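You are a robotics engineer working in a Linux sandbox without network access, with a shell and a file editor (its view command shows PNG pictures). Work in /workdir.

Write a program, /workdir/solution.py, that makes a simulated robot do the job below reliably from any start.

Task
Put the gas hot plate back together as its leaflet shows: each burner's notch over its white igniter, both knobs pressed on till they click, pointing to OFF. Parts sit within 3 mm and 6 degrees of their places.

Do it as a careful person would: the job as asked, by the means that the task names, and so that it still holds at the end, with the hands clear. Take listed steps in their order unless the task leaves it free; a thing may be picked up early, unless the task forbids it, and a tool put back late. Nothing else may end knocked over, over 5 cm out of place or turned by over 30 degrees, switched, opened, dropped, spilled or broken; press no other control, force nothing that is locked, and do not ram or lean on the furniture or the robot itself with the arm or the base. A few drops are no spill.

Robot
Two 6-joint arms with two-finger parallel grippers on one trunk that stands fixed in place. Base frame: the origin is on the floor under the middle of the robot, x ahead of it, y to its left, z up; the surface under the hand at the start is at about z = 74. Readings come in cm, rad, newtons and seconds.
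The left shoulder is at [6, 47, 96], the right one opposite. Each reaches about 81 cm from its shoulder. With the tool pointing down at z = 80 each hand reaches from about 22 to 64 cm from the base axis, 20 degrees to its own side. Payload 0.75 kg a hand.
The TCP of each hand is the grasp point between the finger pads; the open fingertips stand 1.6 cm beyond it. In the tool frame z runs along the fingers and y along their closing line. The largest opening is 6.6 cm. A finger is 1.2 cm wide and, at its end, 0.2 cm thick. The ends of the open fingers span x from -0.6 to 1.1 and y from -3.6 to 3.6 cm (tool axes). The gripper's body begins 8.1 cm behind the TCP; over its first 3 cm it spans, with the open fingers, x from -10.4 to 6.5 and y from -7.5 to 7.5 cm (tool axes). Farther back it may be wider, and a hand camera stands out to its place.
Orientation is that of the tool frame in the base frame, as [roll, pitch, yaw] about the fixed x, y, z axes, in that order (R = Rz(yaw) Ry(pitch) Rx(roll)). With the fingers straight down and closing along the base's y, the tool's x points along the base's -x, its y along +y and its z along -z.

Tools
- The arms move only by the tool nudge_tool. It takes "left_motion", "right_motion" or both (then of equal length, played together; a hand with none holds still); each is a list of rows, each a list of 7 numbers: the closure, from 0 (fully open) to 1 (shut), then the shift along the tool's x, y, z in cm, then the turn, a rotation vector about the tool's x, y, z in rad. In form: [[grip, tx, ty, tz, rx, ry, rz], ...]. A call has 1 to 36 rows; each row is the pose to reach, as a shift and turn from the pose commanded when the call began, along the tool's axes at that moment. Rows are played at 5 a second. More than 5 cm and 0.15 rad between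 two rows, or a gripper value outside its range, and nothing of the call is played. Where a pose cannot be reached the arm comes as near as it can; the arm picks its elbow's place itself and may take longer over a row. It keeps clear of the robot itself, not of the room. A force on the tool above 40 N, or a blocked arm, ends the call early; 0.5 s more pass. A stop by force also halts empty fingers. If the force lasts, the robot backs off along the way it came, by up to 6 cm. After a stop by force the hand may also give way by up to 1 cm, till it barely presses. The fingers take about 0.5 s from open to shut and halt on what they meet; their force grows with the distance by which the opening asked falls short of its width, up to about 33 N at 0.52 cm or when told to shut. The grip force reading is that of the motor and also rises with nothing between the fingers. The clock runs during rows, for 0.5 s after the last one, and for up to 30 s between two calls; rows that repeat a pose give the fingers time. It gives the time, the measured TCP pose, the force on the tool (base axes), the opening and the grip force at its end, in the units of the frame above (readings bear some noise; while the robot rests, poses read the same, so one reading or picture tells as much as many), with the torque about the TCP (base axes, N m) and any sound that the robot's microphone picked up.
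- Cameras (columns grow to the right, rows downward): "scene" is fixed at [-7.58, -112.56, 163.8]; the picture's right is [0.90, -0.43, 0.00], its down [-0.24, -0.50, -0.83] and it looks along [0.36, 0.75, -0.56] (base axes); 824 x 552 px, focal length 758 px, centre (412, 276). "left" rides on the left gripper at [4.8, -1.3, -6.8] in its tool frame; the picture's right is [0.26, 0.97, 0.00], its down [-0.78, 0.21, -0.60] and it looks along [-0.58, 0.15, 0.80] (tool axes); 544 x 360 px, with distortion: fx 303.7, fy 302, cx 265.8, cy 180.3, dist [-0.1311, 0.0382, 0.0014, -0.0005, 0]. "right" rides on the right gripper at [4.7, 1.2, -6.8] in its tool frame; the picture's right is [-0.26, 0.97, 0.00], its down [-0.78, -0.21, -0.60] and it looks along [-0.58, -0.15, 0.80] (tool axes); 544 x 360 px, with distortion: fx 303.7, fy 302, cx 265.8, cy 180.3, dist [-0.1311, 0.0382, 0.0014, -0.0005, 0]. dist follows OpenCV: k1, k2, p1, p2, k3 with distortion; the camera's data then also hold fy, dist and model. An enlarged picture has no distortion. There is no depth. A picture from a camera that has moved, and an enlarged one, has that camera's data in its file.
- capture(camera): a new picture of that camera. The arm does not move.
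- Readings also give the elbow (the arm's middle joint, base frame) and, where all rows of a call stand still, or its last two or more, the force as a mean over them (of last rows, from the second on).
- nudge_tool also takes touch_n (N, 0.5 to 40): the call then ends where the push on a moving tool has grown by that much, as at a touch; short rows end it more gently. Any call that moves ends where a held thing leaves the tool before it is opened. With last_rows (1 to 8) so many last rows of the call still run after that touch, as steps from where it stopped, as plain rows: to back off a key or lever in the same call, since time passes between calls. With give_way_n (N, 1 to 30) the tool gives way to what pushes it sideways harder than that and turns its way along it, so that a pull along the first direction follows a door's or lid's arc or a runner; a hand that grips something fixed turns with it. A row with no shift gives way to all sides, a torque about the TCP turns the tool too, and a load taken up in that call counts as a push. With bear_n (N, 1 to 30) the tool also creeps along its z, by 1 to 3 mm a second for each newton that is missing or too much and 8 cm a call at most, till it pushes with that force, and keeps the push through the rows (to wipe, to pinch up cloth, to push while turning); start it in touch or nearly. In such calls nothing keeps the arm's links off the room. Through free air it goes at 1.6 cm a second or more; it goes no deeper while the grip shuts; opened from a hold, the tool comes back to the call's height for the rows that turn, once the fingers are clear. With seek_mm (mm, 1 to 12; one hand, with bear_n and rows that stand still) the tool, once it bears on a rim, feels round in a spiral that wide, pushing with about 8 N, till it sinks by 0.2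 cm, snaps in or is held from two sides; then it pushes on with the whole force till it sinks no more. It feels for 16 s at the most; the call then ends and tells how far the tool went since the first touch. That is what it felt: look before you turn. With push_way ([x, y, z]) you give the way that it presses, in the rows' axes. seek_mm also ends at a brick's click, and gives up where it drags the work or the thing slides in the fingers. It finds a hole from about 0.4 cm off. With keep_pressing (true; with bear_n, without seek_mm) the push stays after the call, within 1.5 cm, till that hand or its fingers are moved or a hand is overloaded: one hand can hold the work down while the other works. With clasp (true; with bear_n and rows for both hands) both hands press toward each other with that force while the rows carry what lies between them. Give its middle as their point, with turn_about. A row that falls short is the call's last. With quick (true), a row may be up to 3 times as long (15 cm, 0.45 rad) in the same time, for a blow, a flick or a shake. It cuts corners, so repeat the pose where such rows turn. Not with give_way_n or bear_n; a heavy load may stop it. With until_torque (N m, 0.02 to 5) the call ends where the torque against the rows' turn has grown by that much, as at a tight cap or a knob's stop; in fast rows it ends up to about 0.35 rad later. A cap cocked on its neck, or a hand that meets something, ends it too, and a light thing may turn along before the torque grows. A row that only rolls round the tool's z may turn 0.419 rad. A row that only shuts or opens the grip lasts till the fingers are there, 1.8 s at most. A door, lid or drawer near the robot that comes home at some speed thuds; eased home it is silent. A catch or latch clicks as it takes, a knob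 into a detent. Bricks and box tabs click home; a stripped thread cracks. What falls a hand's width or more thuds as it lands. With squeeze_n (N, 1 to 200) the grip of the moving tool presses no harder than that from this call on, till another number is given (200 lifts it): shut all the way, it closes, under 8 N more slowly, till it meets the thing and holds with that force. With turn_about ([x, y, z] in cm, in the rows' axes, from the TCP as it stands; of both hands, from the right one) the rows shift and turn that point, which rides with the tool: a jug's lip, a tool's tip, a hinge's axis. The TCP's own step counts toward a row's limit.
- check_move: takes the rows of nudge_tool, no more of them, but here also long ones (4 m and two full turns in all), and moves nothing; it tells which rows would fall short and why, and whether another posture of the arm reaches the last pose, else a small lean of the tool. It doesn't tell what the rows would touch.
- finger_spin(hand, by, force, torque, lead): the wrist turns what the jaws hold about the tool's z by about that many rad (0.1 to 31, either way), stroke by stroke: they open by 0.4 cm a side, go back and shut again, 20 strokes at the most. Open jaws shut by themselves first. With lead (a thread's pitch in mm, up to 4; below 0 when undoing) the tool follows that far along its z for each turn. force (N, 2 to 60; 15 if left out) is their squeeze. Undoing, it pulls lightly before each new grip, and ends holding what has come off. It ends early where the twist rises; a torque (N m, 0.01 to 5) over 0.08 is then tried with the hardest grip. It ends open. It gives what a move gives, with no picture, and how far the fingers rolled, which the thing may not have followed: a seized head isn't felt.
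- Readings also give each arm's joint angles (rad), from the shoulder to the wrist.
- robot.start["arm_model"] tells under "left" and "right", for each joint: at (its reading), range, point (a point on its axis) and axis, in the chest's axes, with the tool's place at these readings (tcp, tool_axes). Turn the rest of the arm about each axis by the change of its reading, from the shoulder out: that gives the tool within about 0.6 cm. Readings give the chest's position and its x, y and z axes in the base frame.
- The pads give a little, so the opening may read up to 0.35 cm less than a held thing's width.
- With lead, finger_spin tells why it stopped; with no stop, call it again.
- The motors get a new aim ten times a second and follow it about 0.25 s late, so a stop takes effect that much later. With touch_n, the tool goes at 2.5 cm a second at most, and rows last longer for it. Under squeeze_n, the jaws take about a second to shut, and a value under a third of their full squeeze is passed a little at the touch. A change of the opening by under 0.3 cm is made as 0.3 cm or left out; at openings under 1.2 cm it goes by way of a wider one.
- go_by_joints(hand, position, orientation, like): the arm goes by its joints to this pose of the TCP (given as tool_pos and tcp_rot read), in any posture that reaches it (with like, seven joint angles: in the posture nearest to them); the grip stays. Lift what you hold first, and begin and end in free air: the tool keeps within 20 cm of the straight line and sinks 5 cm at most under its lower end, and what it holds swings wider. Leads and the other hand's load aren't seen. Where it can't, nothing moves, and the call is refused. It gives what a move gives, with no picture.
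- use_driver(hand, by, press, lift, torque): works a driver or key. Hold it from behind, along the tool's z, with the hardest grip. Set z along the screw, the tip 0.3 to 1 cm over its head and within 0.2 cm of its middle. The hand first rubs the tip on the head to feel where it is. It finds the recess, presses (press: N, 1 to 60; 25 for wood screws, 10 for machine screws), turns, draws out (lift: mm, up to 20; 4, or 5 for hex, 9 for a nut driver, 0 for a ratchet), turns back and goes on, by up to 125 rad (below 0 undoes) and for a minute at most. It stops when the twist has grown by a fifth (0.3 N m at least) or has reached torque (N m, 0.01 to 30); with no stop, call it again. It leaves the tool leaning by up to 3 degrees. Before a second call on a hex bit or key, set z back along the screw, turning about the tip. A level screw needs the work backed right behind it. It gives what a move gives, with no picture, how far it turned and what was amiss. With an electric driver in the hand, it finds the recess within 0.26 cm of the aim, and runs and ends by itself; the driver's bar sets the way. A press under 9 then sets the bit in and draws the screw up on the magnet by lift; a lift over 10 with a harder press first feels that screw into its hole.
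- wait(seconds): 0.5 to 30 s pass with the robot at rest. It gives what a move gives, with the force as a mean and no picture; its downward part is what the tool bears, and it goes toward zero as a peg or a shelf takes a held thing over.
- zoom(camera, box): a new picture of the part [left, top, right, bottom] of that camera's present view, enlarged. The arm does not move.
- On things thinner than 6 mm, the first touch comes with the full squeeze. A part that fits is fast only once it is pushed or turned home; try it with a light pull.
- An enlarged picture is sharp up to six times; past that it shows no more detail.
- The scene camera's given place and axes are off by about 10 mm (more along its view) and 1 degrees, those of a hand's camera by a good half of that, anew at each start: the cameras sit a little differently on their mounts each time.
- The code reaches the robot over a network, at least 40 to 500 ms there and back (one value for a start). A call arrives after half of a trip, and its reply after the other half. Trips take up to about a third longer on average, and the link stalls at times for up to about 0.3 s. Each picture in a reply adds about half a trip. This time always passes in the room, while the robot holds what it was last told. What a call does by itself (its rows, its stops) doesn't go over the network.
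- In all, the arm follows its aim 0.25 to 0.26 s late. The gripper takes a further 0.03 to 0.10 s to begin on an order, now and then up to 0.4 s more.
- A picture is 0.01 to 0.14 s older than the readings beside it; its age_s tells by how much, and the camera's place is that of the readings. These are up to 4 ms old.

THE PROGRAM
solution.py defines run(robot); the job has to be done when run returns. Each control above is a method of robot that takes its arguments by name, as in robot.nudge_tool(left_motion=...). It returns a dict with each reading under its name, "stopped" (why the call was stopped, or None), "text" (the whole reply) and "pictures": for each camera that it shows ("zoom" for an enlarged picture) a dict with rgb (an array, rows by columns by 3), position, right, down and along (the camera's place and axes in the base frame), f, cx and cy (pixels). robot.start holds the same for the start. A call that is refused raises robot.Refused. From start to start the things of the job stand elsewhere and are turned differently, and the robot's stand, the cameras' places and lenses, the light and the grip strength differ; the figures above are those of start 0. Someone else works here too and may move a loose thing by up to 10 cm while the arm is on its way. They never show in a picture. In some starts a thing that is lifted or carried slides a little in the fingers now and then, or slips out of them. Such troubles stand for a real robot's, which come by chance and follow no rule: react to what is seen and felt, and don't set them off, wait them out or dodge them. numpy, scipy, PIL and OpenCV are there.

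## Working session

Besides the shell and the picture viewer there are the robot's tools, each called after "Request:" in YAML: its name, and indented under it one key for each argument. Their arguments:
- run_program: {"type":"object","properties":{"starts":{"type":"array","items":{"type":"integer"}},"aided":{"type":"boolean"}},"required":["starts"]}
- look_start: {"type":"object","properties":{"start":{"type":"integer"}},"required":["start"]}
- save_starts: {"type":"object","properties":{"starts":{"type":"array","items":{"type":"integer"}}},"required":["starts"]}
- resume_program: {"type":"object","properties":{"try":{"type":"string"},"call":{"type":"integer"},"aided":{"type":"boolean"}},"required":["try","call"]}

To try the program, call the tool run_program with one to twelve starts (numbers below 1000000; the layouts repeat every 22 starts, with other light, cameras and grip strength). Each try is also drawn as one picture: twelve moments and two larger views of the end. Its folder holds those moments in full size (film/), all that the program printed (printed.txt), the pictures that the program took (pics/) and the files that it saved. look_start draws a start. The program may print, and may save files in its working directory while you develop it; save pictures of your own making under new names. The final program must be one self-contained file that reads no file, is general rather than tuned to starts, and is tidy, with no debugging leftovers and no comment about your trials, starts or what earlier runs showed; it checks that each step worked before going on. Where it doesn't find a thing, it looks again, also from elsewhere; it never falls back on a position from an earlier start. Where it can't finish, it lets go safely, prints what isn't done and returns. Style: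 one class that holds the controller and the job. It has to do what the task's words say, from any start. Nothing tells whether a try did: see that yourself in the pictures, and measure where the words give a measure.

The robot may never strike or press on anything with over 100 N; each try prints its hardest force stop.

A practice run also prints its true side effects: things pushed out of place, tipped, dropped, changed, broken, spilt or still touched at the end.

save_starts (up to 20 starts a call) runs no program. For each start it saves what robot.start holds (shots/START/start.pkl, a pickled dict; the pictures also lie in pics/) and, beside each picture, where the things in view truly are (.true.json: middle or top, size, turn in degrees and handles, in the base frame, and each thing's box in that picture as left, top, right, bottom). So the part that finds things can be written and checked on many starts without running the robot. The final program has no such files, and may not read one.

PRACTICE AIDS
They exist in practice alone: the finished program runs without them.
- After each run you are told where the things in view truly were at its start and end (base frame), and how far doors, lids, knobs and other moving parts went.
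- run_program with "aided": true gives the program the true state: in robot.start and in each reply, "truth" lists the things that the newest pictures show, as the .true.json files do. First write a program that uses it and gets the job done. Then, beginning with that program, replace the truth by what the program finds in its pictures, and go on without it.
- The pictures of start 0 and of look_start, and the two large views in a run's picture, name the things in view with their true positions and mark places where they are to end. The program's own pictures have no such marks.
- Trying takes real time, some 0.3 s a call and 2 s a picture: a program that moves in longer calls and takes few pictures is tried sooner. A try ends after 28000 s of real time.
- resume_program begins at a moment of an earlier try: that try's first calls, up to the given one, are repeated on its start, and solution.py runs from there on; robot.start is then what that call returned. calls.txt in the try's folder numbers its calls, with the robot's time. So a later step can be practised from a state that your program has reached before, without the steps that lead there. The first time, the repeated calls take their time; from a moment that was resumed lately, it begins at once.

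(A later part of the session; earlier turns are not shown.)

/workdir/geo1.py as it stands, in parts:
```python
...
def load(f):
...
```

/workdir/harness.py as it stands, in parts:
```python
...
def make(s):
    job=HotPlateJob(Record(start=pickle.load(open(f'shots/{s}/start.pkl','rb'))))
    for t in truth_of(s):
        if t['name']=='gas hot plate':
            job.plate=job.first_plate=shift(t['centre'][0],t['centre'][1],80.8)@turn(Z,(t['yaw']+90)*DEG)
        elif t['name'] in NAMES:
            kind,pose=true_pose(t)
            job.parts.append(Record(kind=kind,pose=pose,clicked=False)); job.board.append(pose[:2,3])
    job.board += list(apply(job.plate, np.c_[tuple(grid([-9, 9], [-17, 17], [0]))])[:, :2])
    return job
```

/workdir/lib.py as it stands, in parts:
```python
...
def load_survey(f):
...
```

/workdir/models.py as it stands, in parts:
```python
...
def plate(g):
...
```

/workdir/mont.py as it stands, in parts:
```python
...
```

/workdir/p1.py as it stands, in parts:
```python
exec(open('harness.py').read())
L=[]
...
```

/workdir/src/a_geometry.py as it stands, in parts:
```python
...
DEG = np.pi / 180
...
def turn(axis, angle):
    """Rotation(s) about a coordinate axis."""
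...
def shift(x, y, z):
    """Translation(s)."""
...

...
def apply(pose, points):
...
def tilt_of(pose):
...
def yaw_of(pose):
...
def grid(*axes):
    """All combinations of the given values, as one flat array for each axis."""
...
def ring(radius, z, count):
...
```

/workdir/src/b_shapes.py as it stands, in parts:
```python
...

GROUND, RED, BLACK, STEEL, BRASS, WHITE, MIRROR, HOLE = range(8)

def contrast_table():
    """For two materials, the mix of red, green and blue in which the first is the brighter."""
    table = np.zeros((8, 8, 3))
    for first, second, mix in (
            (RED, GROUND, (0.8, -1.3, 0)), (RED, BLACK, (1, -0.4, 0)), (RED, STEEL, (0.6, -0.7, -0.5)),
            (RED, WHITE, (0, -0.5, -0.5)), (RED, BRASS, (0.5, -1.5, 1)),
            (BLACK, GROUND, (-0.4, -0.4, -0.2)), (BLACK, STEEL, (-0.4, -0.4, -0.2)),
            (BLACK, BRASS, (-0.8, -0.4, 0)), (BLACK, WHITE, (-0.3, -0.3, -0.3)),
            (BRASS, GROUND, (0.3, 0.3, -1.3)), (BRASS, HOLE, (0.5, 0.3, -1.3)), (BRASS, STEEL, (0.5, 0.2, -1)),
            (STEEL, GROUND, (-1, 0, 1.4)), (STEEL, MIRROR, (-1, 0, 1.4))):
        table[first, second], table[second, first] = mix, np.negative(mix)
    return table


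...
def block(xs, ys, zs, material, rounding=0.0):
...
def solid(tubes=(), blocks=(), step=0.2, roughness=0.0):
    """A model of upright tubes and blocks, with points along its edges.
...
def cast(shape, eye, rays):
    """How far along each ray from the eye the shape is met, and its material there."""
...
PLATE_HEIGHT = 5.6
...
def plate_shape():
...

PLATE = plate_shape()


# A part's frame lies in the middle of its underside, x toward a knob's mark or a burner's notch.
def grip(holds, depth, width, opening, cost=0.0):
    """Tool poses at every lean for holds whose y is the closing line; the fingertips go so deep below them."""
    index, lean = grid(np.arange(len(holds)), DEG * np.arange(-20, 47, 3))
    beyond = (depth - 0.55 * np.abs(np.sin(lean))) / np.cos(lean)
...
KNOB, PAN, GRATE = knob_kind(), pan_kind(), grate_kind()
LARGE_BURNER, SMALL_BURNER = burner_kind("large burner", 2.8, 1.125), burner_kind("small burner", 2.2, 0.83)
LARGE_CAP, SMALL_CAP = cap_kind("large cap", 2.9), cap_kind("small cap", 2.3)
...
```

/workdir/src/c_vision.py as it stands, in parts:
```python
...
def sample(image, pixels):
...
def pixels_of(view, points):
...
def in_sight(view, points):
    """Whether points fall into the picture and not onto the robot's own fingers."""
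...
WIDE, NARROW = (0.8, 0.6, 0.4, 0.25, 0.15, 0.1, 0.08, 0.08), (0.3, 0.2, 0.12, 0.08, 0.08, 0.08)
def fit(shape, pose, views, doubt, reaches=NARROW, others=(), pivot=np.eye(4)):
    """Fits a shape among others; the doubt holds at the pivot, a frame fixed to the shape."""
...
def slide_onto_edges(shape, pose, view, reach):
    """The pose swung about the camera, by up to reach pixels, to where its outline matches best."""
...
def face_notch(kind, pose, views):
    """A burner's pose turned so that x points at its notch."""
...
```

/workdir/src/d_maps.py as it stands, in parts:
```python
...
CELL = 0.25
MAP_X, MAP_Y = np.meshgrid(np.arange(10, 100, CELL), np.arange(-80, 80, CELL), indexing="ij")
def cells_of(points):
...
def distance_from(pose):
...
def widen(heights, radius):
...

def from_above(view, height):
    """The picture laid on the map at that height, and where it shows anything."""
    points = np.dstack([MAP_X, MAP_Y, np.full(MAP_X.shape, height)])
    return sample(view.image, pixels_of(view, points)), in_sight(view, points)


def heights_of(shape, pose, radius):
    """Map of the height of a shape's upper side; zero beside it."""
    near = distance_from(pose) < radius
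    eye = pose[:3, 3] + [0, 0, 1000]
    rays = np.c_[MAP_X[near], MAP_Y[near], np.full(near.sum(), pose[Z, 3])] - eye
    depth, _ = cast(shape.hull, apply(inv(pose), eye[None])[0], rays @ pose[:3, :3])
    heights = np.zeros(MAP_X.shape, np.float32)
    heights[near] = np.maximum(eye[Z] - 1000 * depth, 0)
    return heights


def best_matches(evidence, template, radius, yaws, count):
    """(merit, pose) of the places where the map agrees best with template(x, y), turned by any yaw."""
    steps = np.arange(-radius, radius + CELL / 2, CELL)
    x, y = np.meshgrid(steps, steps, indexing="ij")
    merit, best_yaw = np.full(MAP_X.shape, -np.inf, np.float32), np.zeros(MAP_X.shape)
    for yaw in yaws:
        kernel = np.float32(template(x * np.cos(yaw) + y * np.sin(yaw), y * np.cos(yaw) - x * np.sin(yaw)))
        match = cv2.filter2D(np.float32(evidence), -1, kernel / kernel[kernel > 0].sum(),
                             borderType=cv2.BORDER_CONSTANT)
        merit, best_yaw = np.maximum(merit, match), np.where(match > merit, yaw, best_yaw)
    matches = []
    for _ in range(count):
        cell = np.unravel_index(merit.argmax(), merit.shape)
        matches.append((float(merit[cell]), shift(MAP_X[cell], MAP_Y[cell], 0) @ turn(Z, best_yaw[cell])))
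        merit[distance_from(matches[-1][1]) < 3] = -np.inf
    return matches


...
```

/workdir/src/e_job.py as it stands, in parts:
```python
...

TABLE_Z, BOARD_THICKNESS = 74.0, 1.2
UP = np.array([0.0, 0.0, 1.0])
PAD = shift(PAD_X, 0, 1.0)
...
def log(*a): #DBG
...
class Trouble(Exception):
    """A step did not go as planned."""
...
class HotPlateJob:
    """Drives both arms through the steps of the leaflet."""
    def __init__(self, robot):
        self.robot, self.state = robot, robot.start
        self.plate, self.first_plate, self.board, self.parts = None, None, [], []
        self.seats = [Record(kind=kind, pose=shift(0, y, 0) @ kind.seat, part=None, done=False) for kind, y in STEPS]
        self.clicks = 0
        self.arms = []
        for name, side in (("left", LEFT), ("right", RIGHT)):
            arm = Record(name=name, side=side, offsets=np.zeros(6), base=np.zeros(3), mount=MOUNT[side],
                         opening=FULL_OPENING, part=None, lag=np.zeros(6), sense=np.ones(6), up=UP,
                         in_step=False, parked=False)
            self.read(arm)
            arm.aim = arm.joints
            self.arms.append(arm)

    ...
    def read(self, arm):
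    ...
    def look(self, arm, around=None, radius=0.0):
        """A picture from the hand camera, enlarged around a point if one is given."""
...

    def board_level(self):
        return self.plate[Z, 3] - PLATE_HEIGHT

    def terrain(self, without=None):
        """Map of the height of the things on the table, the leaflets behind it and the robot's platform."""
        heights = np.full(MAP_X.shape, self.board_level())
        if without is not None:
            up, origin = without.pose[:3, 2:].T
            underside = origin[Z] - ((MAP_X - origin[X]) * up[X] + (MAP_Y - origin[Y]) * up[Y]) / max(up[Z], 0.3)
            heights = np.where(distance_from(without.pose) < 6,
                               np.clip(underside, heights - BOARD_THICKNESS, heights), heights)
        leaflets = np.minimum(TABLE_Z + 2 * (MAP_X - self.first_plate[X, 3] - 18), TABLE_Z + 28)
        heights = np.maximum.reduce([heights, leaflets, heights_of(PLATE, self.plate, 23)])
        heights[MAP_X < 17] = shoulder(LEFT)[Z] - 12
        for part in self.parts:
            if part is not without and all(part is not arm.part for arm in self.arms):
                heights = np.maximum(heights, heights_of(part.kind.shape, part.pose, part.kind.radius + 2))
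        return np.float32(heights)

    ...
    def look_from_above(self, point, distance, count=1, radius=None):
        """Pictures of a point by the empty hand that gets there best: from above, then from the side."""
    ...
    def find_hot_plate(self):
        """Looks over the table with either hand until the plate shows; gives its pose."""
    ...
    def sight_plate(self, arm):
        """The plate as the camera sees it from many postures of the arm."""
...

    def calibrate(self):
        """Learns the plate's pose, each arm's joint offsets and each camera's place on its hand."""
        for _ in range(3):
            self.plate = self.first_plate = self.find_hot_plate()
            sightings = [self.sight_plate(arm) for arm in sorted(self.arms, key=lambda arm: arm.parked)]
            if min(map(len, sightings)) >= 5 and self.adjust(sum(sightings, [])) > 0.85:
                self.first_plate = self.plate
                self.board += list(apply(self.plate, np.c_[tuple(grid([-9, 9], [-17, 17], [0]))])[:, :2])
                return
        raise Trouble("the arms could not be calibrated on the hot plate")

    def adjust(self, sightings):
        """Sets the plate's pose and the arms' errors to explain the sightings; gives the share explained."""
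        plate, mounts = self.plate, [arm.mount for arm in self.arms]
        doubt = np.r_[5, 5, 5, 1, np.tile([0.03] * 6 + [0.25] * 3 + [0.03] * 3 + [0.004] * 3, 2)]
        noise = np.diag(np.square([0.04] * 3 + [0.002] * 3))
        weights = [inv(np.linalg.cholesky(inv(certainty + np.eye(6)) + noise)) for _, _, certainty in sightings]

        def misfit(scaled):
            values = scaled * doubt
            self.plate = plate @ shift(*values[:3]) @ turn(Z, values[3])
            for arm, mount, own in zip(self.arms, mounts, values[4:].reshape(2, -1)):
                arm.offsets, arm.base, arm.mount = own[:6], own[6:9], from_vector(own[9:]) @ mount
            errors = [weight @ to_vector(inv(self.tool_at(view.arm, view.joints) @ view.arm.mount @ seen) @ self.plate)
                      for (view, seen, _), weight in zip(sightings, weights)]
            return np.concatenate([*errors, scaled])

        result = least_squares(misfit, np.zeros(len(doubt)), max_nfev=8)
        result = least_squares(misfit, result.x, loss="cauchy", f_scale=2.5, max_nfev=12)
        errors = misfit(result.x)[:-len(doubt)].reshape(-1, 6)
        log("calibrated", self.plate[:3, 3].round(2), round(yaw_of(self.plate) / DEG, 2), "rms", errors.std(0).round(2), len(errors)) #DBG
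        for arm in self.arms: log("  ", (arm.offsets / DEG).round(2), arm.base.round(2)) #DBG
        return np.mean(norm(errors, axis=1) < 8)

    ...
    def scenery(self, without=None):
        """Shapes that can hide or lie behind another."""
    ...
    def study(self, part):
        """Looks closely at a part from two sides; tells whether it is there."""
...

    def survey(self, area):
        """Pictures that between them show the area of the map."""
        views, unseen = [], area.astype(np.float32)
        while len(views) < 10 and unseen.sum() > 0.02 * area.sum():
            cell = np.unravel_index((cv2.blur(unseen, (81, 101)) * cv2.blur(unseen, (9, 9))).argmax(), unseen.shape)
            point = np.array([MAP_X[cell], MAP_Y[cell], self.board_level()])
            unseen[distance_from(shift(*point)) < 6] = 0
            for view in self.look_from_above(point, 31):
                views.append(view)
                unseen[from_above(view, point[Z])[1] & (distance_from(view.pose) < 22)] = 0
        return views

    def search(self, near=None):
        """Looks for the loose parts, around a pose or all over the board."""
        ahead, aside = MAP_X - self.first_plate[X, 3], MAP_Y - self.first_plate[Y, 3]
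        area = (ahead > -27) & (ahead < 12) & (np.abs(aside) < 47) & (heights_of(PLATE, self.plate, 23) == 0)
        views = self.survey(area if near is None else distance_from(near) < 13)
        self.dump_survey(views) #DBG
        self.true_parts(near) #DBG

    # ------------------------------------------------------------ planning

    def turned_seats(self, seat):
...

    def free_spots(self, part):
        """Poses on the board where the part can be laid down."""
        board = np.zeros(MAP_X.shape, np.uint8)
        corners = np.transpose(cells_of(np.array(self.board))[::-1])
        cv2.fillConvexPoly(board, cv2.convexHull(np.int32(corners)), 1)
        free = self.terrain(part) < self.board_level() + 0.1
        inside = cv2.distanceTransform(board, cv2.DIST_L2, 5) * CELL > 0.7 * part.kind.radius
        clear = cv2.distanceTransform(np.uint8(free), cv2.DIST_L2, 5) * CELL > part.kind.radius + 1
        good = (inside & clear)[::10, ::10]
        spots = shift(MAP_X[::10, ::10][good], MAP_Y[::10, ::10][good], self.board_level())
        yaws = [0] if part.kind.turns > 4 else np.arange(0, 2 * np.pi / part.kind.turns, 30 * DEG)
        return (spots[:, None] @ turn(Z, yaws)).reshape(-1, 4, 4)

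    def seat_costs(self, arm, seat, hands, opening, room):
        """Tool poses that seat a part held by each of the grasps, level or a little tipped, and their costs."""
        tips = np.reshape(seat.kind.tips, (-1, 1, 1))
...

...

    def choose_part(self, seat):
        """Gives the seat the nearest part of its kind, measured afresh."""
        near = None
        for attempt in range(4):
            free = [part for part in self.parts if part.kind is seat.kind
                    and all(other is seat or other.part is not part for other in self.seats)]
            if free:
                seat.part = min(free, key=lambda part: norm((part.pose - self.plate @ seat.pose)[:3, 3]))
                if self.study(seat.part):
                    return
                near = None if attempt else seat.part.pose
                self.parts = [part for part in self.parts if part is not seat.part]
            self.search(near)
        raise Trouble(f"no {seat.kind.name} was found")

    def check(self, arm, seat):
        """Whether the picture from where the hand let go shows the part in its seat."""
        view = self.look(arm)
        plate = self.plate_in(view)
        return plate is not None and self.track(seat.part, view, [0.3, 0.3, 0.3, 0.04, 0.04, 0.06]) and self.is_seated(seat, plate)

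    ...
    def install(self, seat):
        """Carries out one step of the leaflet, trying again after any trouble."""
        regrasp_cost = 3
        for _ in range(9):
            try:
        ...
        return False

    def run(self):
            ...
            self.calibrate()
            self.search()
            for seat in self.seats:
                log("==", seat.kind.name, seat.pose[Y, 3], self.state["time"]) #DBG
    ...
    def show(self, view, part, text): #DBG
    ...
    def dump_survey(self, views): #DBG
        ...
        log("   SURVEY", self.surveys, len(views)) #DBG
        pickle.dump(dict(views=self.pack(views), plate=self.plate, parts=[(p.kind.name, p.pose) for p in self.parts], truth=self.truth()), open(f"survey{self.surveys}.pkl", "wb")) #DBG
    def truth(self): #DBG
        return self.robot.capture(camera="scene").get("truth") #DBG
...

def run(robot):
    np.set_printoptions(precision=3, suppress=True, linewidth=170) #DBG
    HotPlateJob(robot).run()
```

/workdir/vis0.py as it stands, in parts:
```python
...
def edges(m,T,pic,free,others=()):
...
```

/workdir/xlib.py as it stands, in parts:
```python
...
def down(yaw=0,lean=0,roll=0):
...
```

View /workdir/v/a.png

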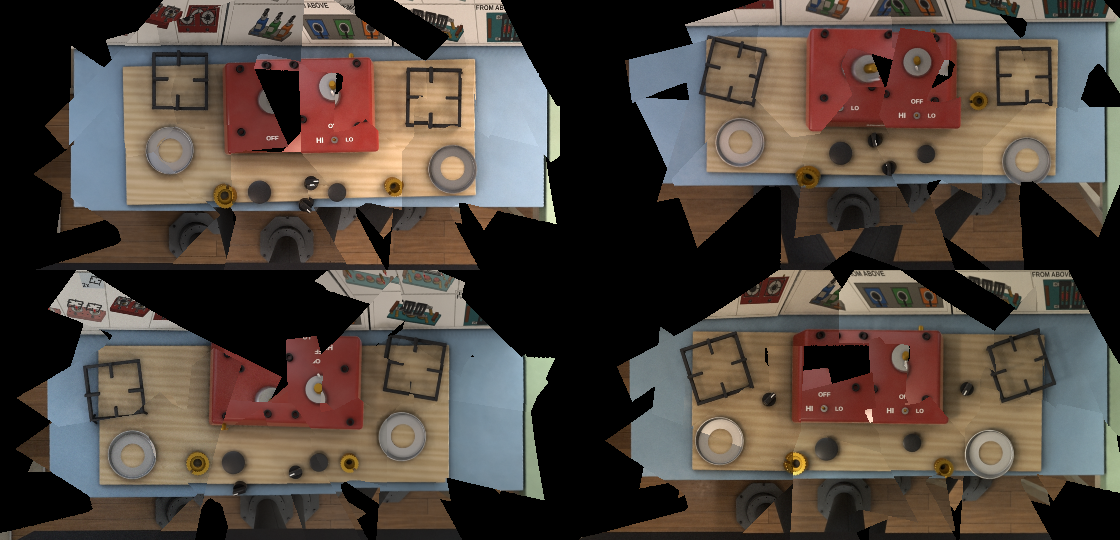

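```bash
cd /workdir && python - <<'EOF'
p='src/b_shapes.py'; s=open(p).read()
s=s.replace("GROUND, RED, BLACK, STEEL, BRASS, WHITE, MIRROR, HOLE = range(8)","GROUND, RED, BLACK, STEEL, BRASS, WHITE, MIRROR, HOLE, WOOD = range(9)").replace("np.zeros((8, 8, 3))","np.zeros((9, 9, 3))")
s=s.replace("PLATE = plate_shape()\n","""PLATE = plate_shape()
PLATE_BODY = solid(blocks=[block((-11, 11), (-19, 19), (-4.5, 0), RED)], step=10)

TABLE_Z, BOARD_THICKNESS = 74.0, 1.2
BOARD_HALF = np.array([17.5, 44.0])
BOARD = solid(blocks=[block(*np.outer(BOARD_HALF, [-1, 1]), (-BOARD_THICKNESS, 0), WOOD)], step=10)
""")
open(p,'w').write(s)

p='src/d_maps.py'; s=open(p).read()
def between(a,b,new):
    global s
    i=s.index(a); j=s.index(b,i) if b else len(s); s=s[:i]+new+s[j:]
between("def from_above","def heights_of",'''def beyond_board(board, points):
    """How far points lie outside the board's edge; below zero on it."""
    return (np.abs(apply(inv(board), points)[..., :2]) - BOARD_HALF).max(-1)


def from_above(view, height, plate=None):
    """The picture laid on the map at that height, and where it shows anything that the plate doesn't hide."""
    points = np.dstack(np.broadcast_arrays(MAP_X, MAP_Y, height))
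    seen = in_sight(view, points)
    if plate is not None:
        eye = (inv(plate) @ view.pose)[:3, 3]
        seen[seen] = cast(PLATE_BODY, eye, apply(inv(plate), points[seen]) - eye)[0] > 0.99
    return sample(view.image, pixels_of(view, points)), seen


def mosaic(views, height, plate):
    """Map of the logarithms of red, green and blue, each place mostly from the nearest view."""
    total, weights = np.full(MAP_X.shape + (3,), 4.5e-9), np.full(MAP_X.shape + (1,), 1e-9)
    for view in views:
        colours, seen = from_above(view, height, plate)
        weight = (seen * np.exp(-(distance_from(view.pose) / 11) ** 2))[..., None]
        total, weights = total + weight * np.log(colours + 8), weights + weight
    return total / weights


''')
between("def best_matches",None,'''def best_matches(evidence, shape, material, yaws, count, area=True):
    """Poses in the area at which the evidence for a shape's material stands out most from what is beside it."""
    radius = np.ceil(norm(shape.edges[:, :2], axis=1).max() + 2)
    steps = np.arange(-radius, radius + CELL / 2, CELL)
    rays = np.c_[tuple(grid(steps, steps, [-1000]))]
    merit, best_yaw = np.full(MAP_X.shape, -np.inf), np.zeros(MAP_X.shape)
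    for yaw in yaws:
        inside = cast(shape, np.array([0, 0, 1000]), rays @ turn(Z, yaw)[:3, :3])[1] == material
        inside = np.float32(inside).reshape(len(steps), -1)
        beside = widen(inside, 1.5) - widen(inside, 0.25)
        match = cv2.filter2D(np.float32(evidence), -1, inside / inside.sum() - beside / beside.sum())
        merit, best_yaw = np.maximum(merit, match), np.where(match > merit, yaw, best_yaw)
    merit = np.where(area & (merit == cv2.dilate(merit, np.ones((13, 13)))), merit, 0)
    cells = zip(*np.unravel_index(np.argsort(-merit, axis=None)[:count], merit.shape))
    return [shift(MAP_X[cell], MAP_Y[cell], 0) @ turn(Z, best_yaw[cell]) for cell in cells if merit[cell] > 0.05]


def find_plate(view, top):
    """The best fit of the plate in one view, given roughly the height of its top."""
    colours, seen = from_above(view, top)
    red, green, blue = np.moveaxis(colours + 1, -1, 0)
    evidence = seen * np.where((red > 1.3 * green) & (red > 1.15 * blue) & (green < 1.25 * blue), 1, -1)
    fits = [Record(score=0, count=0)]
    for spot in best_matches(evidence, PLATE_BODY, RED, DEG * np.arange(0, 180, 4), 3):
        for flip, rise in zip(*grid([0, np.pi], [0, -1.5, 1.5])):
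            pose = slide_onto_edges(PLATE, shift(0, 0, top + rise) @ spot @ turn(Z, flip), view, 40)
            fits.append(fit(PLATE, pose, [view], [3, 3, 3, 0.1, 0.1, 0.2], (1.5, 1.2, *WIDE)))
        if any(result.score > 0.7 and result.count > 200 for result in fits):
            break
    return max(fits, key=lambda result: result.score * result.count)


def find_board(views, plate):
    """The pose of the wooden board, by its warm colour against the table's; None if it doesn't show."""
    level = plate[Z, 3] - PLATE_HEIGHT
    colours = mosaic(views, level, plate)
    warmth = colours[..., 0] - colours[..., 2]
    warmth = np.clip(warmth - np.median(warmth[(distance_from(plate) < 30) & (warmth != 0)]), -0.5, 0)
    spots = best_matches(warmth, BOARD, WOOD, DEG * np.arange(-8, 9, 1), 1, distance_from(plate) < 20)
    return shift(0, 0, level) @ spots[0] if spots else None


TINTS = {BLACK: (-0.35, -0.35, -0.3), BRASS: (0, 1, -1), STEEL: (-1, 0, 1)}


def recognise(kind, spot, views, others):
    """The best fit of a part that lies about at a spot, level or tipped over an edge."""
    middle = spot @ shift(0, 0, kind.height / 2)
    views = [view for view in views if in_sight(view, apply(middle, ring(min(kind.radius, 2), 0, 6))).all()]
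    views = sorted(views, key=lambda view: norm((view.pose - spot)[:3, 3]))[:3]
    tipping = min(BOARD_THICKNESS / kind.radius, 0.55)
    best = Record(score=0)
    for tip in (np.eye(4), *turn(Y, [-tipping, tipping]), *turn(X, [-tipping, tipping])):
        for yaw in np.arange(0, 360, 45) * DEG if kind is KNOB else [0]:
            pose = shift(*middle[:3, 3]) @ tip @ turn(Z, yaw_of(spot) + yaw) @ shift(0, 0, -kind.height / 2)
            found = fit(kind.shape, pose, views, [1, 1, 0.4, 0.15, 0.15, 0.3], WIDE, others)
            if kind.material == BRASS and found.score > 0.3:
                pose = face_notch(kind, found.pose, views)
                found = fit(kind.shape, pose, views, [0.3, 0.3, 0.3, 0.1, 0.1, 0.1], NARROW, others)
            found.score *= min(found.count / 40, 1)
            best = max(best, found, key=lambda result: result.score)
        if best.score > 0.8:
            break
    return best
''')
open(p,'w').write(s)
p='src/e_job.py'; s=open(p).read()
s=s.replace("TABLE_Z, BOARD_THICKNESS = 74.0, 1.2\n","")
open(p,'w').write(s)
EOF
cat > s2.py <<'EOF'
from lib import *
import sys
NAMES={"burner knob": (KNOB, 90), "drip pan": (PAN, 0), "large burner": (LARGE_BURNER, -90), "small burner": (SMALL_BURNER, -90), "large burner cap": (LARGE_CAP, 0), "small burner cap": (SMALL_CAP, 0), "burner grate": (GRATE, 0)}
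for f in sys.argv[1:]:
    d=load_survey(f); t0=time.time(); plate=d.plate
    board=find_board(d.views,plate); tb=[t for t in d.truth if t['name']=='hot plate board'][0]
    print(f,'board',board[:2,3],round(yaw_of(board)/DEG),tb['centre'][:2],tb['yaw'],f'{time.time()-t0:.1f}s')
    area=(beyond_board(board,np.dstack([MAP_X,MAP_Y,0*MAP_X]))<4)&(heights_of(PLATE_BODY,plate,23)==0)
    for kind in (GRATE,PAN,LARGE_BURNER,SMALL_BURNER,LARGE_CAP,SMALL_CAP,KNOB):
        ev=mosaic(d.views,board[2,3]+0.65*kind.height,plate)@TINTS[kind.material]
        out=[]
        for spot in best_matches(ev,kind.shape,kind.material,DEG*np.arange(0,90,4) if kind is GRATE else [0],4,area):
            r=recognise(kind,shift(0,0,board[2,3])@spot,d.views,[(PLATE,plate)])
            T=[t for t in d.truth if t['name'] in NAMES and norm(np.array(t['centre'][:2])-spot[:2,3])<2.5]
            ok=T and NAMES[T[0]['name']][0] is kind
            txt=f"{r.score:.2f}"
            if ok and r.score:
                t=T[0]; c=(r.pose@shift(0,0,kind.height/2))[:3,3]
                txt+=f"*d{norm(c-t['centre']):.1f} t{tilt_of(r.pose)/DEG:.0f}/{t['tilt']}"+(f" y{((yaw_of(r.pose)/DEG-t['yaw']-NAMES[t['name']][1])+180/kind.turns)%(360/kind.turns)-180/kind.turns:.0f}" if kind.turns<5 else '')
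            out.append(txt)
        print('  ',kind.name,' | '.join(out),f'{time.time()-t0:.0f}s')
EOF
export OMP_NUM_THREADS=1; (python s2.py runs/024_start{0,1}/survey1.pkl > /tmp/a.txt 2>&1 & python s2.py runs/024_start{7,18}/survey1.pkl > /tmp/b.txt 2>&1; wait); cat /tmp/a.txt /tmp/b.txt
```

```text
Traceback (most recent call last):
  File "/workdir/s2.py", line 6, in <module>
    board=find_board(d.views,plate); tb=[t for t in d.truth if t['name']=='hot plate board'][0]
                                        ~~~~~~~~~~~~~~~~~~~~~~~~~~~~~~~~~~~~~~~~~~~~~~~~~~~~^^^
IndexError: list index out of range
runs/024_start7/survey1.pkl board [46.25  1.5 ] 0 [45.8, 1.0] -90.0 0.8s
   grate 0.95*d1.0 t0/0 y0 | 0.96*d0.6 t5/5 y0 | 0.36 | 0.38 2s
   drip pan 0.99*d1.0 t1/0 | 0.98*d0.4 t1/0 | 0.09 | 0.05 3s
   large burner 0.80*d0.5 t2/0 y-2 | 0.33 | 0.33 | 0.38 4s
   small burner 0.78*d0.7 t4/0 y1 | 0.34 | 0.23 | 0.17 6s
   large cap 0.92*d0.7 t5/0 | 0.51 | 0.21 | 0.39 7s
   small cap 0.44 | 1.00*d0.7 t1/0 | 0.41 | 0.43 8s
   knob 0.85*d0.5 t31/32 y3 | 0.94*d0.7 t2/0 y1 | 0.41 | 0.50 11s
runs/024_start18/survey1.pkl board [49.5 -7. ] 0 [49.7, -7.0] -91.0 0.8s
   grate 0.99*d0.4 t0/0 y1 | 0.96*d0.2 t0/0 y1 | 0.22 | 0.24 2s
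   drip pan 0.40 | 0.98*d0.3 t0/0 | 0.93*d0.4 t1/0 | 0.11 3s
   large burner 0.75*d0.2 t1/0 y-2 | 0.25 | 0.04 | 0.32 4s
   small burner 0.77*d0.2 t4/0 y3 | 0.47 | 0.03 | 0.25 6s
   large cap 0.43 | 0.92*d0.3 t1/0 | 0.35 | 0.24 7s
   small cap 0.78*d0.2 t1/0 | 0.49 | 0.33 | 0.51 8s
   knob 0.90*d0.3 t1/0 y2 | 0.24 | 0.88*d0.3 t3/0 y0 | 0.49 10s
```

```bash
cd /workdir && python - <<'EOF'
p='src/e_job.py'; s=open(p).read()
def rep(a,b,n=1):
    global s
    assert s.count(a)>=1,a
    s=s.replace(a,b)
def between(a,b,new):
    global s
    i=s.index(a); j=s.index(b,i); s=s[:i]+new+s[j:]
rep("self.plate, self.first_plate, self.board, self.parts = None, None, [], []","self.plate, self.board, self.parts = None, None, []")
between("    def board_level(self):","    def terrain","")
rep("np.full(MAP_X.shape, self.board_level())","np.full(MAP_X.shape, self.board[Z, 3])")
rep("(MAP_X - self.first_plate[X, 3] - 18)","(MAP_X - self.board[X, 3] - BOARD_HALF[X] - 7)")
between("    def calibrate(self):","    def adjust(",'''    def calibrate(self):
        """Learns the plate's pose, each arm's joint offsets and each camera's place on its hand."""
        for _ in range(3):
            self.plate = self.find_hot_plate()
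            self.board = self.board_under_plate()
            sightings = [self.sight_plate(arm) for arm in sorted(self.arms, key=lambda arm: arm.parked)]
            if min(map(len, sightings)) >= 5 and self.adjust(sum(sightings, [])) > 0.85:
                return
        raise Trouble("the arms could not be calibrated on the hot plate")

    def board_under_plate(self):
        """Where to look for the board: the plate stands toward its back."""
        return shift(-6.5, 0, -PLATE_HEIGHT) @ shift(*self.plate[:3, 3])

''')
between("    def survey(self, area):","    def plan_marker" if 0 else "    # ------------------------------------------------------------ planning",'''    def ground(self):
        """Map of the height at which a loose part would lie."""
        return np.maximum(self.board[Z, 3], heights_of(PLATE_BODY, self.plate, 23))

    def around_board(self):
        return beyond_board(self.board, np.dstack([MAP_X, MAP_Y, 0 * MAP_X])) < 4

    def survey(self, area, distance=31):
        """Pictures that between them show the area of the map."""
        views, unseen, ground = [], area.astype(np.float32), self.ground()
        for _ in range(12):
            if unseen.sum() < 0.02 * area.sum():
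                break
            cell = np.unravel_index((cv2.blur(unseen, (81, 101)) * cv2.blur(unseen, (9, 9))).argmax(), unseen.shape)
            point = np.array([MAP_X[cell], MAP_Y[cell], ground[cell]])
            unseen[distance_from(shift(*point)) < 6] = 0
            for view in self.look_from_above(point, distance):
                views.append(view)
                unseen[from_above(view, ground, self.plate)[1] & (distance_from(view.pose) < 22)] = 0
        self.dump_survey(views) #DBG
        return views

    def take_stock(self):
        """Finds the board and the parts on it."""
        self.board = self.board_under_plate()
        for distance in (31, 27):
            views = self.survey(self.around_board() & (self.ground() < self.plate[Z, 3] - 1), distance)
            board = find_board(views, self.plate)
            if board is not None:
                self.board = board
                return self.add_missing_parts(views, self.around_board())
        raise Trouble("the board was not found")

    def search(self, area, distance):
        self.add_missing_parts(self.survey(area, distance), area)

    def add_missing_parts(self, views, area):
        ground = self.ground()
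        for kind in (GRATE, PAN, LARGE_BURNER, SMALL_BURNER, LARGE_CAP, SMALL_CAP, KNOB):
            missing = sum(seat.kind is kind for seat in self.seats) - sum(part.kind is kind for part in self.parts)
            if not missing:
                continue
            evidence = mosaic(views, ground + 0.65 * kind.height, self.plate) @ TINTS[kind.material]
            yaws = DEG * np.arange(0, 90, 4) if kind is GRATE else [0]
            fits = []
            for spot in best_matches(evidence, kind.shape, kind.material, yaws, 8, area):
                spot[Z, 3] = ground[cells_of(spot[:3, 3])]
                rivals = [part.pose for part in self.parts if part.kind.material == kind.material]
                rivals += [found.pose for found in fits]
                if sum(found.score > 0.8 for found in fits) < missing and all(
                        norm((pose - spot)[:3, 3]) > kind.radius for pose in rivals):
                    found = recognise(kind, spot, views, [(PLATE, self.plate), *self.scenery()])
                    fits += [found] if found.score > 0.6 else []
            for found in sorted(fits, key=lambda found: -found.score)[:missing]:
                self.parts.append(Record(kind=kind, pose=found.pose, clicked=False))
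                log(f"   found {kind.name} {found.score:.2f}", found.pose[:3, 3].round(1), f"tilt {tilt_of(found.pose) / DEG:.0f} yaw {yaw_of(found.pose) / DEG:.0f}") #DBG

''')
between("    def free_spots(","    def seat_costs(",'''    def free_spots(self, part):
        """Poses on the board where the part can be laid down."""
        kind = part.kind
        yaws = [0] if kind.turns > 4 else np.arange(12) * 30 * DEG / kind.turns
        x, y, yaw = grid(np.arange(-16, 17, 2), np.arange(-42, 43, 2.5), yaws)
        spots = self.board @ shift(x, y, 0) @ turn(Z, yaw)
        points = apply(spots, kind.shape.edges[::len(kind.shape.edges) // 120, :3])
        clear = widen(self.terrain(part), 1.25)[cells_of(points)] < self.board[Z, 3] + 0.1
        return spots[(clear & (beyond_board(self.board, points) < -0.4)).all(1)]

''')
between("    def choose_part(","    def check(",'''    def choose_part(self, seat):
        """Gives the seat the nearest part of its kind, measured afresh."""
        area = self.around_board()
        for distance in (27, 31, 24, 34, None):
            free = [part for part in self.parts if part.kind is seat.kind
                    and all(other is seat or other.part is not part for other in self.seats)]
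            if free:
                seat.part = min(free, key=lambda part: norm((part.pose - self.plate @ seat.pose)[:3, 3]))
                if self.study(seat.part):
                    return
                if distance == 27:
                    area = distance_from(seat.part.pose) < 11 + seat.kind.radius
                self.parts = [part for part in self.parts if part is not seat.part]
            if distance:
                self.search(area, distance)
            area = self.around_board()
        raise Trouble(f"no {seat.kind.name} was found")

''')
rep("            self.search()\n","            self.take_stock()\n")
rep("regrasp_cost = 3","regrasp_cost = 4")
between("    def truth(self): #DBG","\n\ndef run(robot)","")
rep(", truth=self.truth())",", board=self.board)")
open(p,'w').write(s)
s=open('harness.py').read()
s=s.replace("job.plate=job.first_plate=","job.plate=").replace("; job.board.append(pose[:2,3])","")
s=s.replace("    job.board += list(apply(job.plate, np.c_[tuple(grid([-9, 9], [-17, 17], [0]))])[:, :2])\n","    job.board=job.board_under_plate()\n")
open('harness.py','w').write(s)
EOF
sed -i 's/3+5\*k/4+5*k/' p1.py
cat > s3.py <<'EOF'
exec(open('harness.py').read())
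for s in map(int,sys.argv[1:]):
    st=pickle.load(open(f'shots/{s}/start.pkl','rb')); job=HotPlateJob(Record(start=st)); T=make(s).plate; o=[]
    for arm in job.arms:
        job.robot.capture=lambda camera: st
        t=time.time(); f=find_plate(job.look(arm),80.8)
        o.append(f"{f.score:.2f}/{f.count}"+(f" y{yaw_of(inv(T)@f.pose)/DEG:.0f}" if f.score else '')+f" {time.time()-t:.0f}s")
    print(s,*o,end=' | ')
EOF
export OMP_NUM_THREADS=1; (python p1.py 1 6 7 13 14 20 > /tmp/a.txt 2>&1 & python s3.py 0 1 2 3 4 5 6 7 8 9 10 11 > /tmp/b.txt 2>&1; wait); cat /tmp/a.txt /tmp/b.txt
```

```text
1 9.0rL4>3.8rL46e0.94 0.9rL10e1.29 8.3lL41e0.68 0.8rL16e1.24 14.3lL16>9.7rL46t3e0.69 5.7rL19t6e0.93 8.7rL43t6e0.73 2.4rL31e1.12 13.3lL7>7.4lL46e0.78 1.5rL22e1.20 4s
6 5.7lL25e0.85 2.4rL10e0.94 3.2lL39e0.96 1.4rL24e1.09 9.6lL46e0.83 2.9rL37e0.98 6.0lL43t6e0.90 3.4rL37e1.00 6.3lL34e0.79 2.8rL25e0.99 3s
7 4.2rsL28e1.02 11.5lsL46e0.93 0.5rL10e1.39 0.9lL18e1.42 6.0lL46e0.80 4.0rL40e0.91 2.6rL28e1.34 2.5lL28e1.36 1.0rL7e1.44 1.3lL13e1.22 3s
13 4.8rsL37e1.15 1.8rL7e1.47 3.9lL41e0.91 0.8rL16e1.40 4.5rL40e0.89 6.7rL22>1.1rL22e1.19 4.2rL43e0.98 1.9rL25e1.23 6.4lL46e0.83 1.2rL16e1.30 4s
14 1.5rL28e1.10 1.3rL13e1.64 4.9lL41e0.85 0.6rL13e1.42 4.2rL40e0.90 3.6rL40e1.09 3.7rL40e1.01 2.8rL28e1.37 8.3lL46e0.74 1.2rL19e1.39 3s
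20 3.2rsL25e1.18 2.5rL10e1.54 3.0lL36e0.97 0.9rL16e1.37 4.9rL40e0.88 3.9rL43e1.20 4.2rL43e0.99 2.2rL25e1.31 4.5lL46e0.92 1.1rL13e1.30 3s
0 0.88/424 y-2 2s 0.88/435 y2 1s | 1 0.28/212 y92 2s 0.84/191 y2 1s | 2 0.89/440 y2 1s 0.85/412 y-3 1s | 3 0.16/135 y-93 2s 0.82/470 y-4 1s | 4 0.81/310 y1 1s 0.86/479 y-2 1s | 5 0.88/412 y-3 1s 0.89/500 y0 1s | 6 0.81/320 y3 1s 0.82/444 y-1 1s | 7 0.84/372 y3 1s 0.81/390 y4 1s | 8 0.89/364 y1 1s 0.81/474 y-1 1s | 9 0.98/201 y-4 1s 0.82/448 y-2 1s | 10 0.90/458 y-2 1s 0.17/93 y-126 2s | 11 0.16/128 y-99 2s 0.21/67 y-63 1s | 
```

```bash
cd /workdir && cat src/*.py > solution.py && python -c "import solution"
```

```text
(no output)
```

Request:
run_program:
  starts: [1,7,2,9,11,20]

```text
start 1: the program ran to its end; ended at 8088 s after 1930 calls; force stops 55, the hardest at 40 N; side effects: none; picture: runs/025_start1/film.png
truly, at the start (base frame, cm): gas hot plate middle [62.1, -10.8, 79.1], turned -91.0 degrees; drip pan middle [46.9, 24.7, 75.9], turned -75.0 degrees; large burner middle [38.0, 7.7, 76.0], turned -115.0 degrees; large burner cap middle [44.0, -0.5, 75.8], turned -91.0 degrees; burner grate middle [64.2, 26.1, 77.3], turned -104.0 degrees; drip pan middle [41.6, -47.0, 75.9], turned 148.0 degrees; small burner middle [56.8, -35.3, 76.2], turned -175.0 degrees; small burner cap middle [43.6, -21.9, 75.8], turned -91.0 degrees; burner grate middle [62.8, -46.6, 77.3], turned 1.0 degrees; burner knob middle [47.1, -8.9, 76.5], turned 100.0 degrees; burner knob middle [40.0, -12.5, 76.5], turned -88.0 degrees; hot plate board middle [55.8, -10.7, 74.6], turned -91.0 degrees
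truly, at the end (base frame, cm): gas hot plate middle [62.1, -10.8, 79.1], turned -91.0 degrees; drip pan middle [64.3, -1.5, 81.5], turned -22.0 degrees; large burner middle [64.3, -1.4, 82.4], turned -90.0 degrees; large burner cap middle [64.3, -1.4, 83.4], turned -52.0 degrees; burner grate middle [63.1, -0.5, 83.2], turned -88.0 degrees; drip pan middle [63.9, -20.4, 81.5], turned -14.0 degrees; small burner middle [63.9, -20.4, 82.4], turned -91.0 degrees; small burner cap middle [63.9, -20.3, 83.4], turned -40.0 degrees; burner grate middle [64.9, -5.2, 84.3], turned -4.0 degrees; burner knob middle [52.8, -20.1, 82.4], turned -91.0 degrees; burner knob middle [53.2, -1.1, 82.4], turned -91.0 degrees
check failed
check failed
grate: the left hand could not be lined up
grate: the right arm is blocked
grate: the grate has slipped
grate: no grate was found
grate: no grate was found
grate: no grate was found
grate: no grate was found
grate: no grate was found
Not done: grate, grate

start 7: the program ran to its end; ended at 1514 s after 434 calls; force stops 0; side effects: none; picture: runs/025_start7/film.png
truly, at the start (base frame, cm): gas hot plate middle [52.9, -2.0, 79.1], turned 88.0 degrees; drip pan middle [36.0, 36.4, 75.9], turned 100.0 degrees; large burner middle [33.9, 20.1, 76.2], turned -130.0 degrees; large burner cap middle [33.8, 11.1, 75.8], turned -90.0 degrees; burner grate middle [52.4, 40.5, 76.7], turned -173.0 degrees; drip pan middle [40.0, -31.2, 75.9], turned -110.0 degrees; small burner middle [33.7, -17.9, 76.2], turned -50.0 degrees; small burner cap middle [33.7, -10.3, 75.8], turned -90.0 degrees; burner grate middle [57.3, -34.5, 77.3], turned 80.0 degrees; burner knob middle [27.1, 9.6, 76.0], turned 25.0 degrees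; burner knob middle [31.3, -4.5, 76.5], turned 23.0 degrees; hot plate board middle [45.8, 1.0, 74.6], turned -90.0 degrees
truly, at the end (base frame, cm): gas hot plate middle [53.0, -2.0, 79.1], turned 88.0 degrees; drip pan middle [36.1, 36.4, 75.9], turned 100.0 degrees; large burner middle [34.0, 20.1, 76.2], turned -130.0 degrees; large burner cap middle [33.9, 11.1, 75.8], turned -90.0 degrees; burner grate middle [52.4, 40.5, 76.7], turned -173.0 degrees; drip pan middle [40.1, -31.1, 75.9], turned -110.0 degrees; small burner middle [33.7, -17.9, 76.2], turned -50.0 degrees; small burner cap middle [33.7, -10.3, 75.8], turned -90.0 degrees; burner grate middle [57.4, -34.5, 77.3], turned 80.0 degrees; burner knob middle [27.1, 9.6, 76.0], turned 25.0 degrees; burner knob middle [61.8, -11.8, 82.4], turned 87.0 degrees
knob: the left hand could not be lined up
knob: the left hand could not be lined up
knob: the knob is no longer where it lay
knob: the left hand could not be lined up
knob: the left hand could not be lined up
knob: the left hand could not be lined up
knob: the left hand could not be lined up
knob: the left hand could not be lined up
knob: the left hand could not be lined up
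Not done: knob, drip pan, drip pan, large burner, small burner, large cap, small cap, grate, grate

start 2: the program ran to its end; ended at 1937 s after 616 calls; force stops 0; side effects: none; picture: runs/025_start2/film.png
truly, at the start (base frame, cm): gas hot plate middle [52.9, 3.4, 79.1], turned -90.0 degrees; drip pan middle [35.6, 37.2, 75.9], turned 14.0 degrees; large burner middle [34.7, 22.5, 76.2], turned -130.0 degrees; large burner cap middle [33.8, 9.3, 75.8], turned -60.0 degrees; burner grate middle [55.8, 44.4, 76.7], turned -50.0 degrees; drip pan middle [34.5, -30.9, 75.9], turned 2.0 degrees; small burner middle [34.6, -15.5, 76.2], turned -50.0 degrees; small burner cap middle [34.6, -7.9, 75.8], turned -90.0 degrees; burner grate middle [53.0, -37.8, 76.7], turned 168.0 degrees; burner knob middle [27.8, -7.7, 76.0], turned 21.0 degrees; burner knob middle [29.5, -1.2, 76.5], turned -20.0 degrees; hot plate board middle [46.6, 3.4, 74.6], turned -90.0 degrees
truly, at the end (base frame, cm): gas hot plate middle [53.0, 3.4, 79.1], turned -90.0 degrees; drip pan middle [55.0, 12.9, 81.5], turned -146.0 degrees; large burner middle [55.0, 12.9, 82.4], turned -91.0 degrees; large burner cap middle [55.0, 12.9, 83.4], turned -165.0 degrees; burner grate middle [55.0, 12.8, 82.9], turned 180.0 degrees; drip pan middle [55.0, -6.0, 81.5], turned -167.0 degrees; small burner middle [54.9, -6.0, 82.4], turned -90.0 degrees; small burner cap middle [54.9, -6.1, 83.4], turned -30.0 degrees; burner grate middle [55.0, -6.0, 82.9], turned 90.0 degrees; burner knob middle [43.8, -6.0, 82.4], turned -93.0 degrees; burner knob middle [43.9, 13.0, 82.4], turned -91.0 degrees
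The hot plate is together.

start 9: the program ran to its end; ended at 12144 s after 2406 calls; force stops 0; side effects: none; picture: runs/025_start9/film.png
truly, at the start (base frame, cm): gas hot plate middle [52.0, -4.8, 79.1], turned -90.0 degrees; drip pan middle [33.0, 35.6, 75.9], turned -146.0 degrees; large burner middle [59.3, 20.6, 76.2], turned -19.0 degrees; large burner cap middle [28.7, 5.7, 75.8], turned -10.0 degrees; burner grate middle [54.3, 35.3, 76.7], turned -11.0 degrees; drip pan middle [37.6, -41.9, 75.9], turned -109.0 degrees; small burner middle [34.2, -4.8, 76.2], turned 24.0 degrees; small burner cap middle [27.5, -26.3, 75.5], turned -106.0 degrees; burner grate middle [54.1, -35.8, 77.3], turned -90.0 degrees; burner knob middle [26.9, -4.8, 76.0], turned 179.0 degrees; burner knob middle [26.8, 17.2, 76.0], turned -112.0 degrees; hot plate board middle [45.7, -4.8, 74.6], turned -90.0 degrees; soap dispenser leaflet middle [76.9, -2.0, 87.3], turned -90.0 degrees
truly, at the end (base frame, cm): gas hot plate middle [52.0, -4.8, 79.1], turned -90.0 degrees; drip pan middle [33.0, 35.6, 75.9], turned -146.0 degrees; large burner middle [59.3, 20.6, 76.2], turned -19.0 degrees; burner grate middle [54.3, 35.3, 76.7], turned -11.0 degrees; drip pan middle [37.6, -41.9, 75.9], turned -109.0 degrees; small burner middle [34.2, -4.8, 76.2], turned 24.0 degrees; burner grate middle [54.1, -35.8, 77.3], turned -90.0 degrees; burner knob middle [42.9, 4.7, 82.4], turned -93.0 degrees; burner knob middle [26.8, 17.1, 76.0], turned -112.0 degrees
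knob: no knob was found
knob: no knob was found
knob: no knob was found
knob: no knob was found
knob: no knob was found
knob: the knob cannot be brought to its place
knob: no knob was found
knob: no knob was found
knob: no knob was found
Not done: knob, drip pan, drip pan, large burner, small burner, large cap, small cap, grate, grate

start 11: the program ran to its end; ended at 1981 s after 539 calls; force stops 0; side effects: none; picture: runs/025_start11/film.png
truly, at the start (base frame, cm): gas hot plate middle [56.5, -4.9, 79.1], turned -89.0 degrees; drip pan middle [36.7, 32.8, 75.9], turned -70.0 degrees; large burner middle [34.7, 13.2, 76.2], turned 33.0 degrees; large burner cap middle [38.1, 4.8, 75.8], turned -89.0 degrees; burner grate middle [58.3, 29.1, 77.3], turned -92.0 degrees; drip pan middle [40.6, -44.7, 75.9], turned -107.0 degrees; small burner middle [36.9, -25.8, 76.2], turned -85.0 degrees; small burner cap middle [40.9, -15.4, 75.8], turned -88.0 degrees; burner grate middle [63.1, -33.6, 76.7], turned 6.0 degrees; burner knob middle [31.3, 3.0, 76.0], turned 20.0 degrees; burner knob middle [31.5, -6.5, 76.0], turned 28.0 degrees; hot plate board middle [50.2, -5.0, 74.6], turned -89.0 degrees
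truly, at the end (base frame, cm): gas hot plate middle [56.6, -4.9, 79.1], turned -89.0 degrees; drip pan middle [36.7, 32.8, 75.9], turned -70.0 degrees; large burner cap middle [38.1, 4.7, 75.8], turned -89.0 degrees; burner grate middle [58.3, 29.1, 77.3], turned -92.0 degrees; drip pan middle [40.6, -44.7, 75.9], turned -107.0 degrees; small burner middle [36.9, -25.8, 76.2], turned -85.0 degrees; small burner cap middle [41.0, -15.4, 75.8], turned -88.0 degrees; burner grate middle [63.1, -33.6, 76.7], turned 6.0 degrees; burner knob middle [31.5, -6.5, 76.0], turned 27.0 degrees
knob: the right hand could not be lined up
knob: the right hand could not be lined up
knob: the right hand could not be lined up
knob: the right hand could not be lined up
knob: the right hand could not be lined up
knob: the right hand could not be lined up
knob: the right hand could not be lined up
knob: the right hand could not be lined up
knob: the right hand could not be lined up
Not done: knob, drip pan, drip pan, large burner, small burner, large cap, small cap, grate, grate

start 20: the program ran to its end; ended at 2061 s after 634 calls; force stops 0; side effects: none; picture: runs/025_start20/film.png
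truly, at the start (base frame, cm): gas hot plate middle [56.9, -11.1, 79.1], turned -90.0 degrees; drip pan middle [44.2, 20.6, 75.9], turned -176.0 degrees; large burner middle [38.5, 7.8, 76.2], turned -130.0 degrees; large burner cap middle [38.6, -1.2, 75.8], turned -90.0 degrees; burner grate middle [58.9, 20.0, 77.3], turned -90.0 degrees; drip pan middle [38.5, -46.5, 75.9], turned -108.0 degrees; small burner middle [32.6, -29.2, 75.9], turned 176.0 degrees; small burner cap middle [40.1, -18.5, 75.8], turned 22.0 degrees; burner grate middle [59.3, -51.6, 77.3], turned -28.0 degrees; burner knob middle [34.7, -8.0, 76.5], turned 169.0 degrees; burner knob middle [54.8, -34.0, 76.5], turned -52.0 degrees; hot plate board middle [50.6, -11.1, 74.6], turned -90.0 degrees
truly, at the end (base frame, cm): gas hot plate middle [57.0, -11.0, 79.1], turned -90.0 degrees; drip pan middle [58.9, -1.6, 81.5], turned 79.0 degrees; large burner middle [58.9, -1.5, 82.4], turned -90.0 degrees; large burner cap middle [58.8, -1.4, 83.4], turned -60.0 degrees; burner grate middle [58.9, -1.6, 82.9], turned -90.0 degrees; drip pan middle [59.0, -20.4, 81.5], turned 121.0 degrees; small burner middle [59.1, -20.4, 82.4], turned -90.0 degrees; small burner cap middle [59.1, -20.4, 83.4], turned 99.0 degrees; burner grate middle [59.1, -20.5, 82.9], turned 90.0 degrees; burner knob middle [47.8, -1.6, 82.4], turned -92.0 degrees; burner knob middle [47.9, -20.6, 82.4], turned -89.0 degrees
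drip pan: the left arm stopped: stopped in row 4 (left hand): the held thing left the tool; the commanded pose is now the measured one
The hot plate is together.
```

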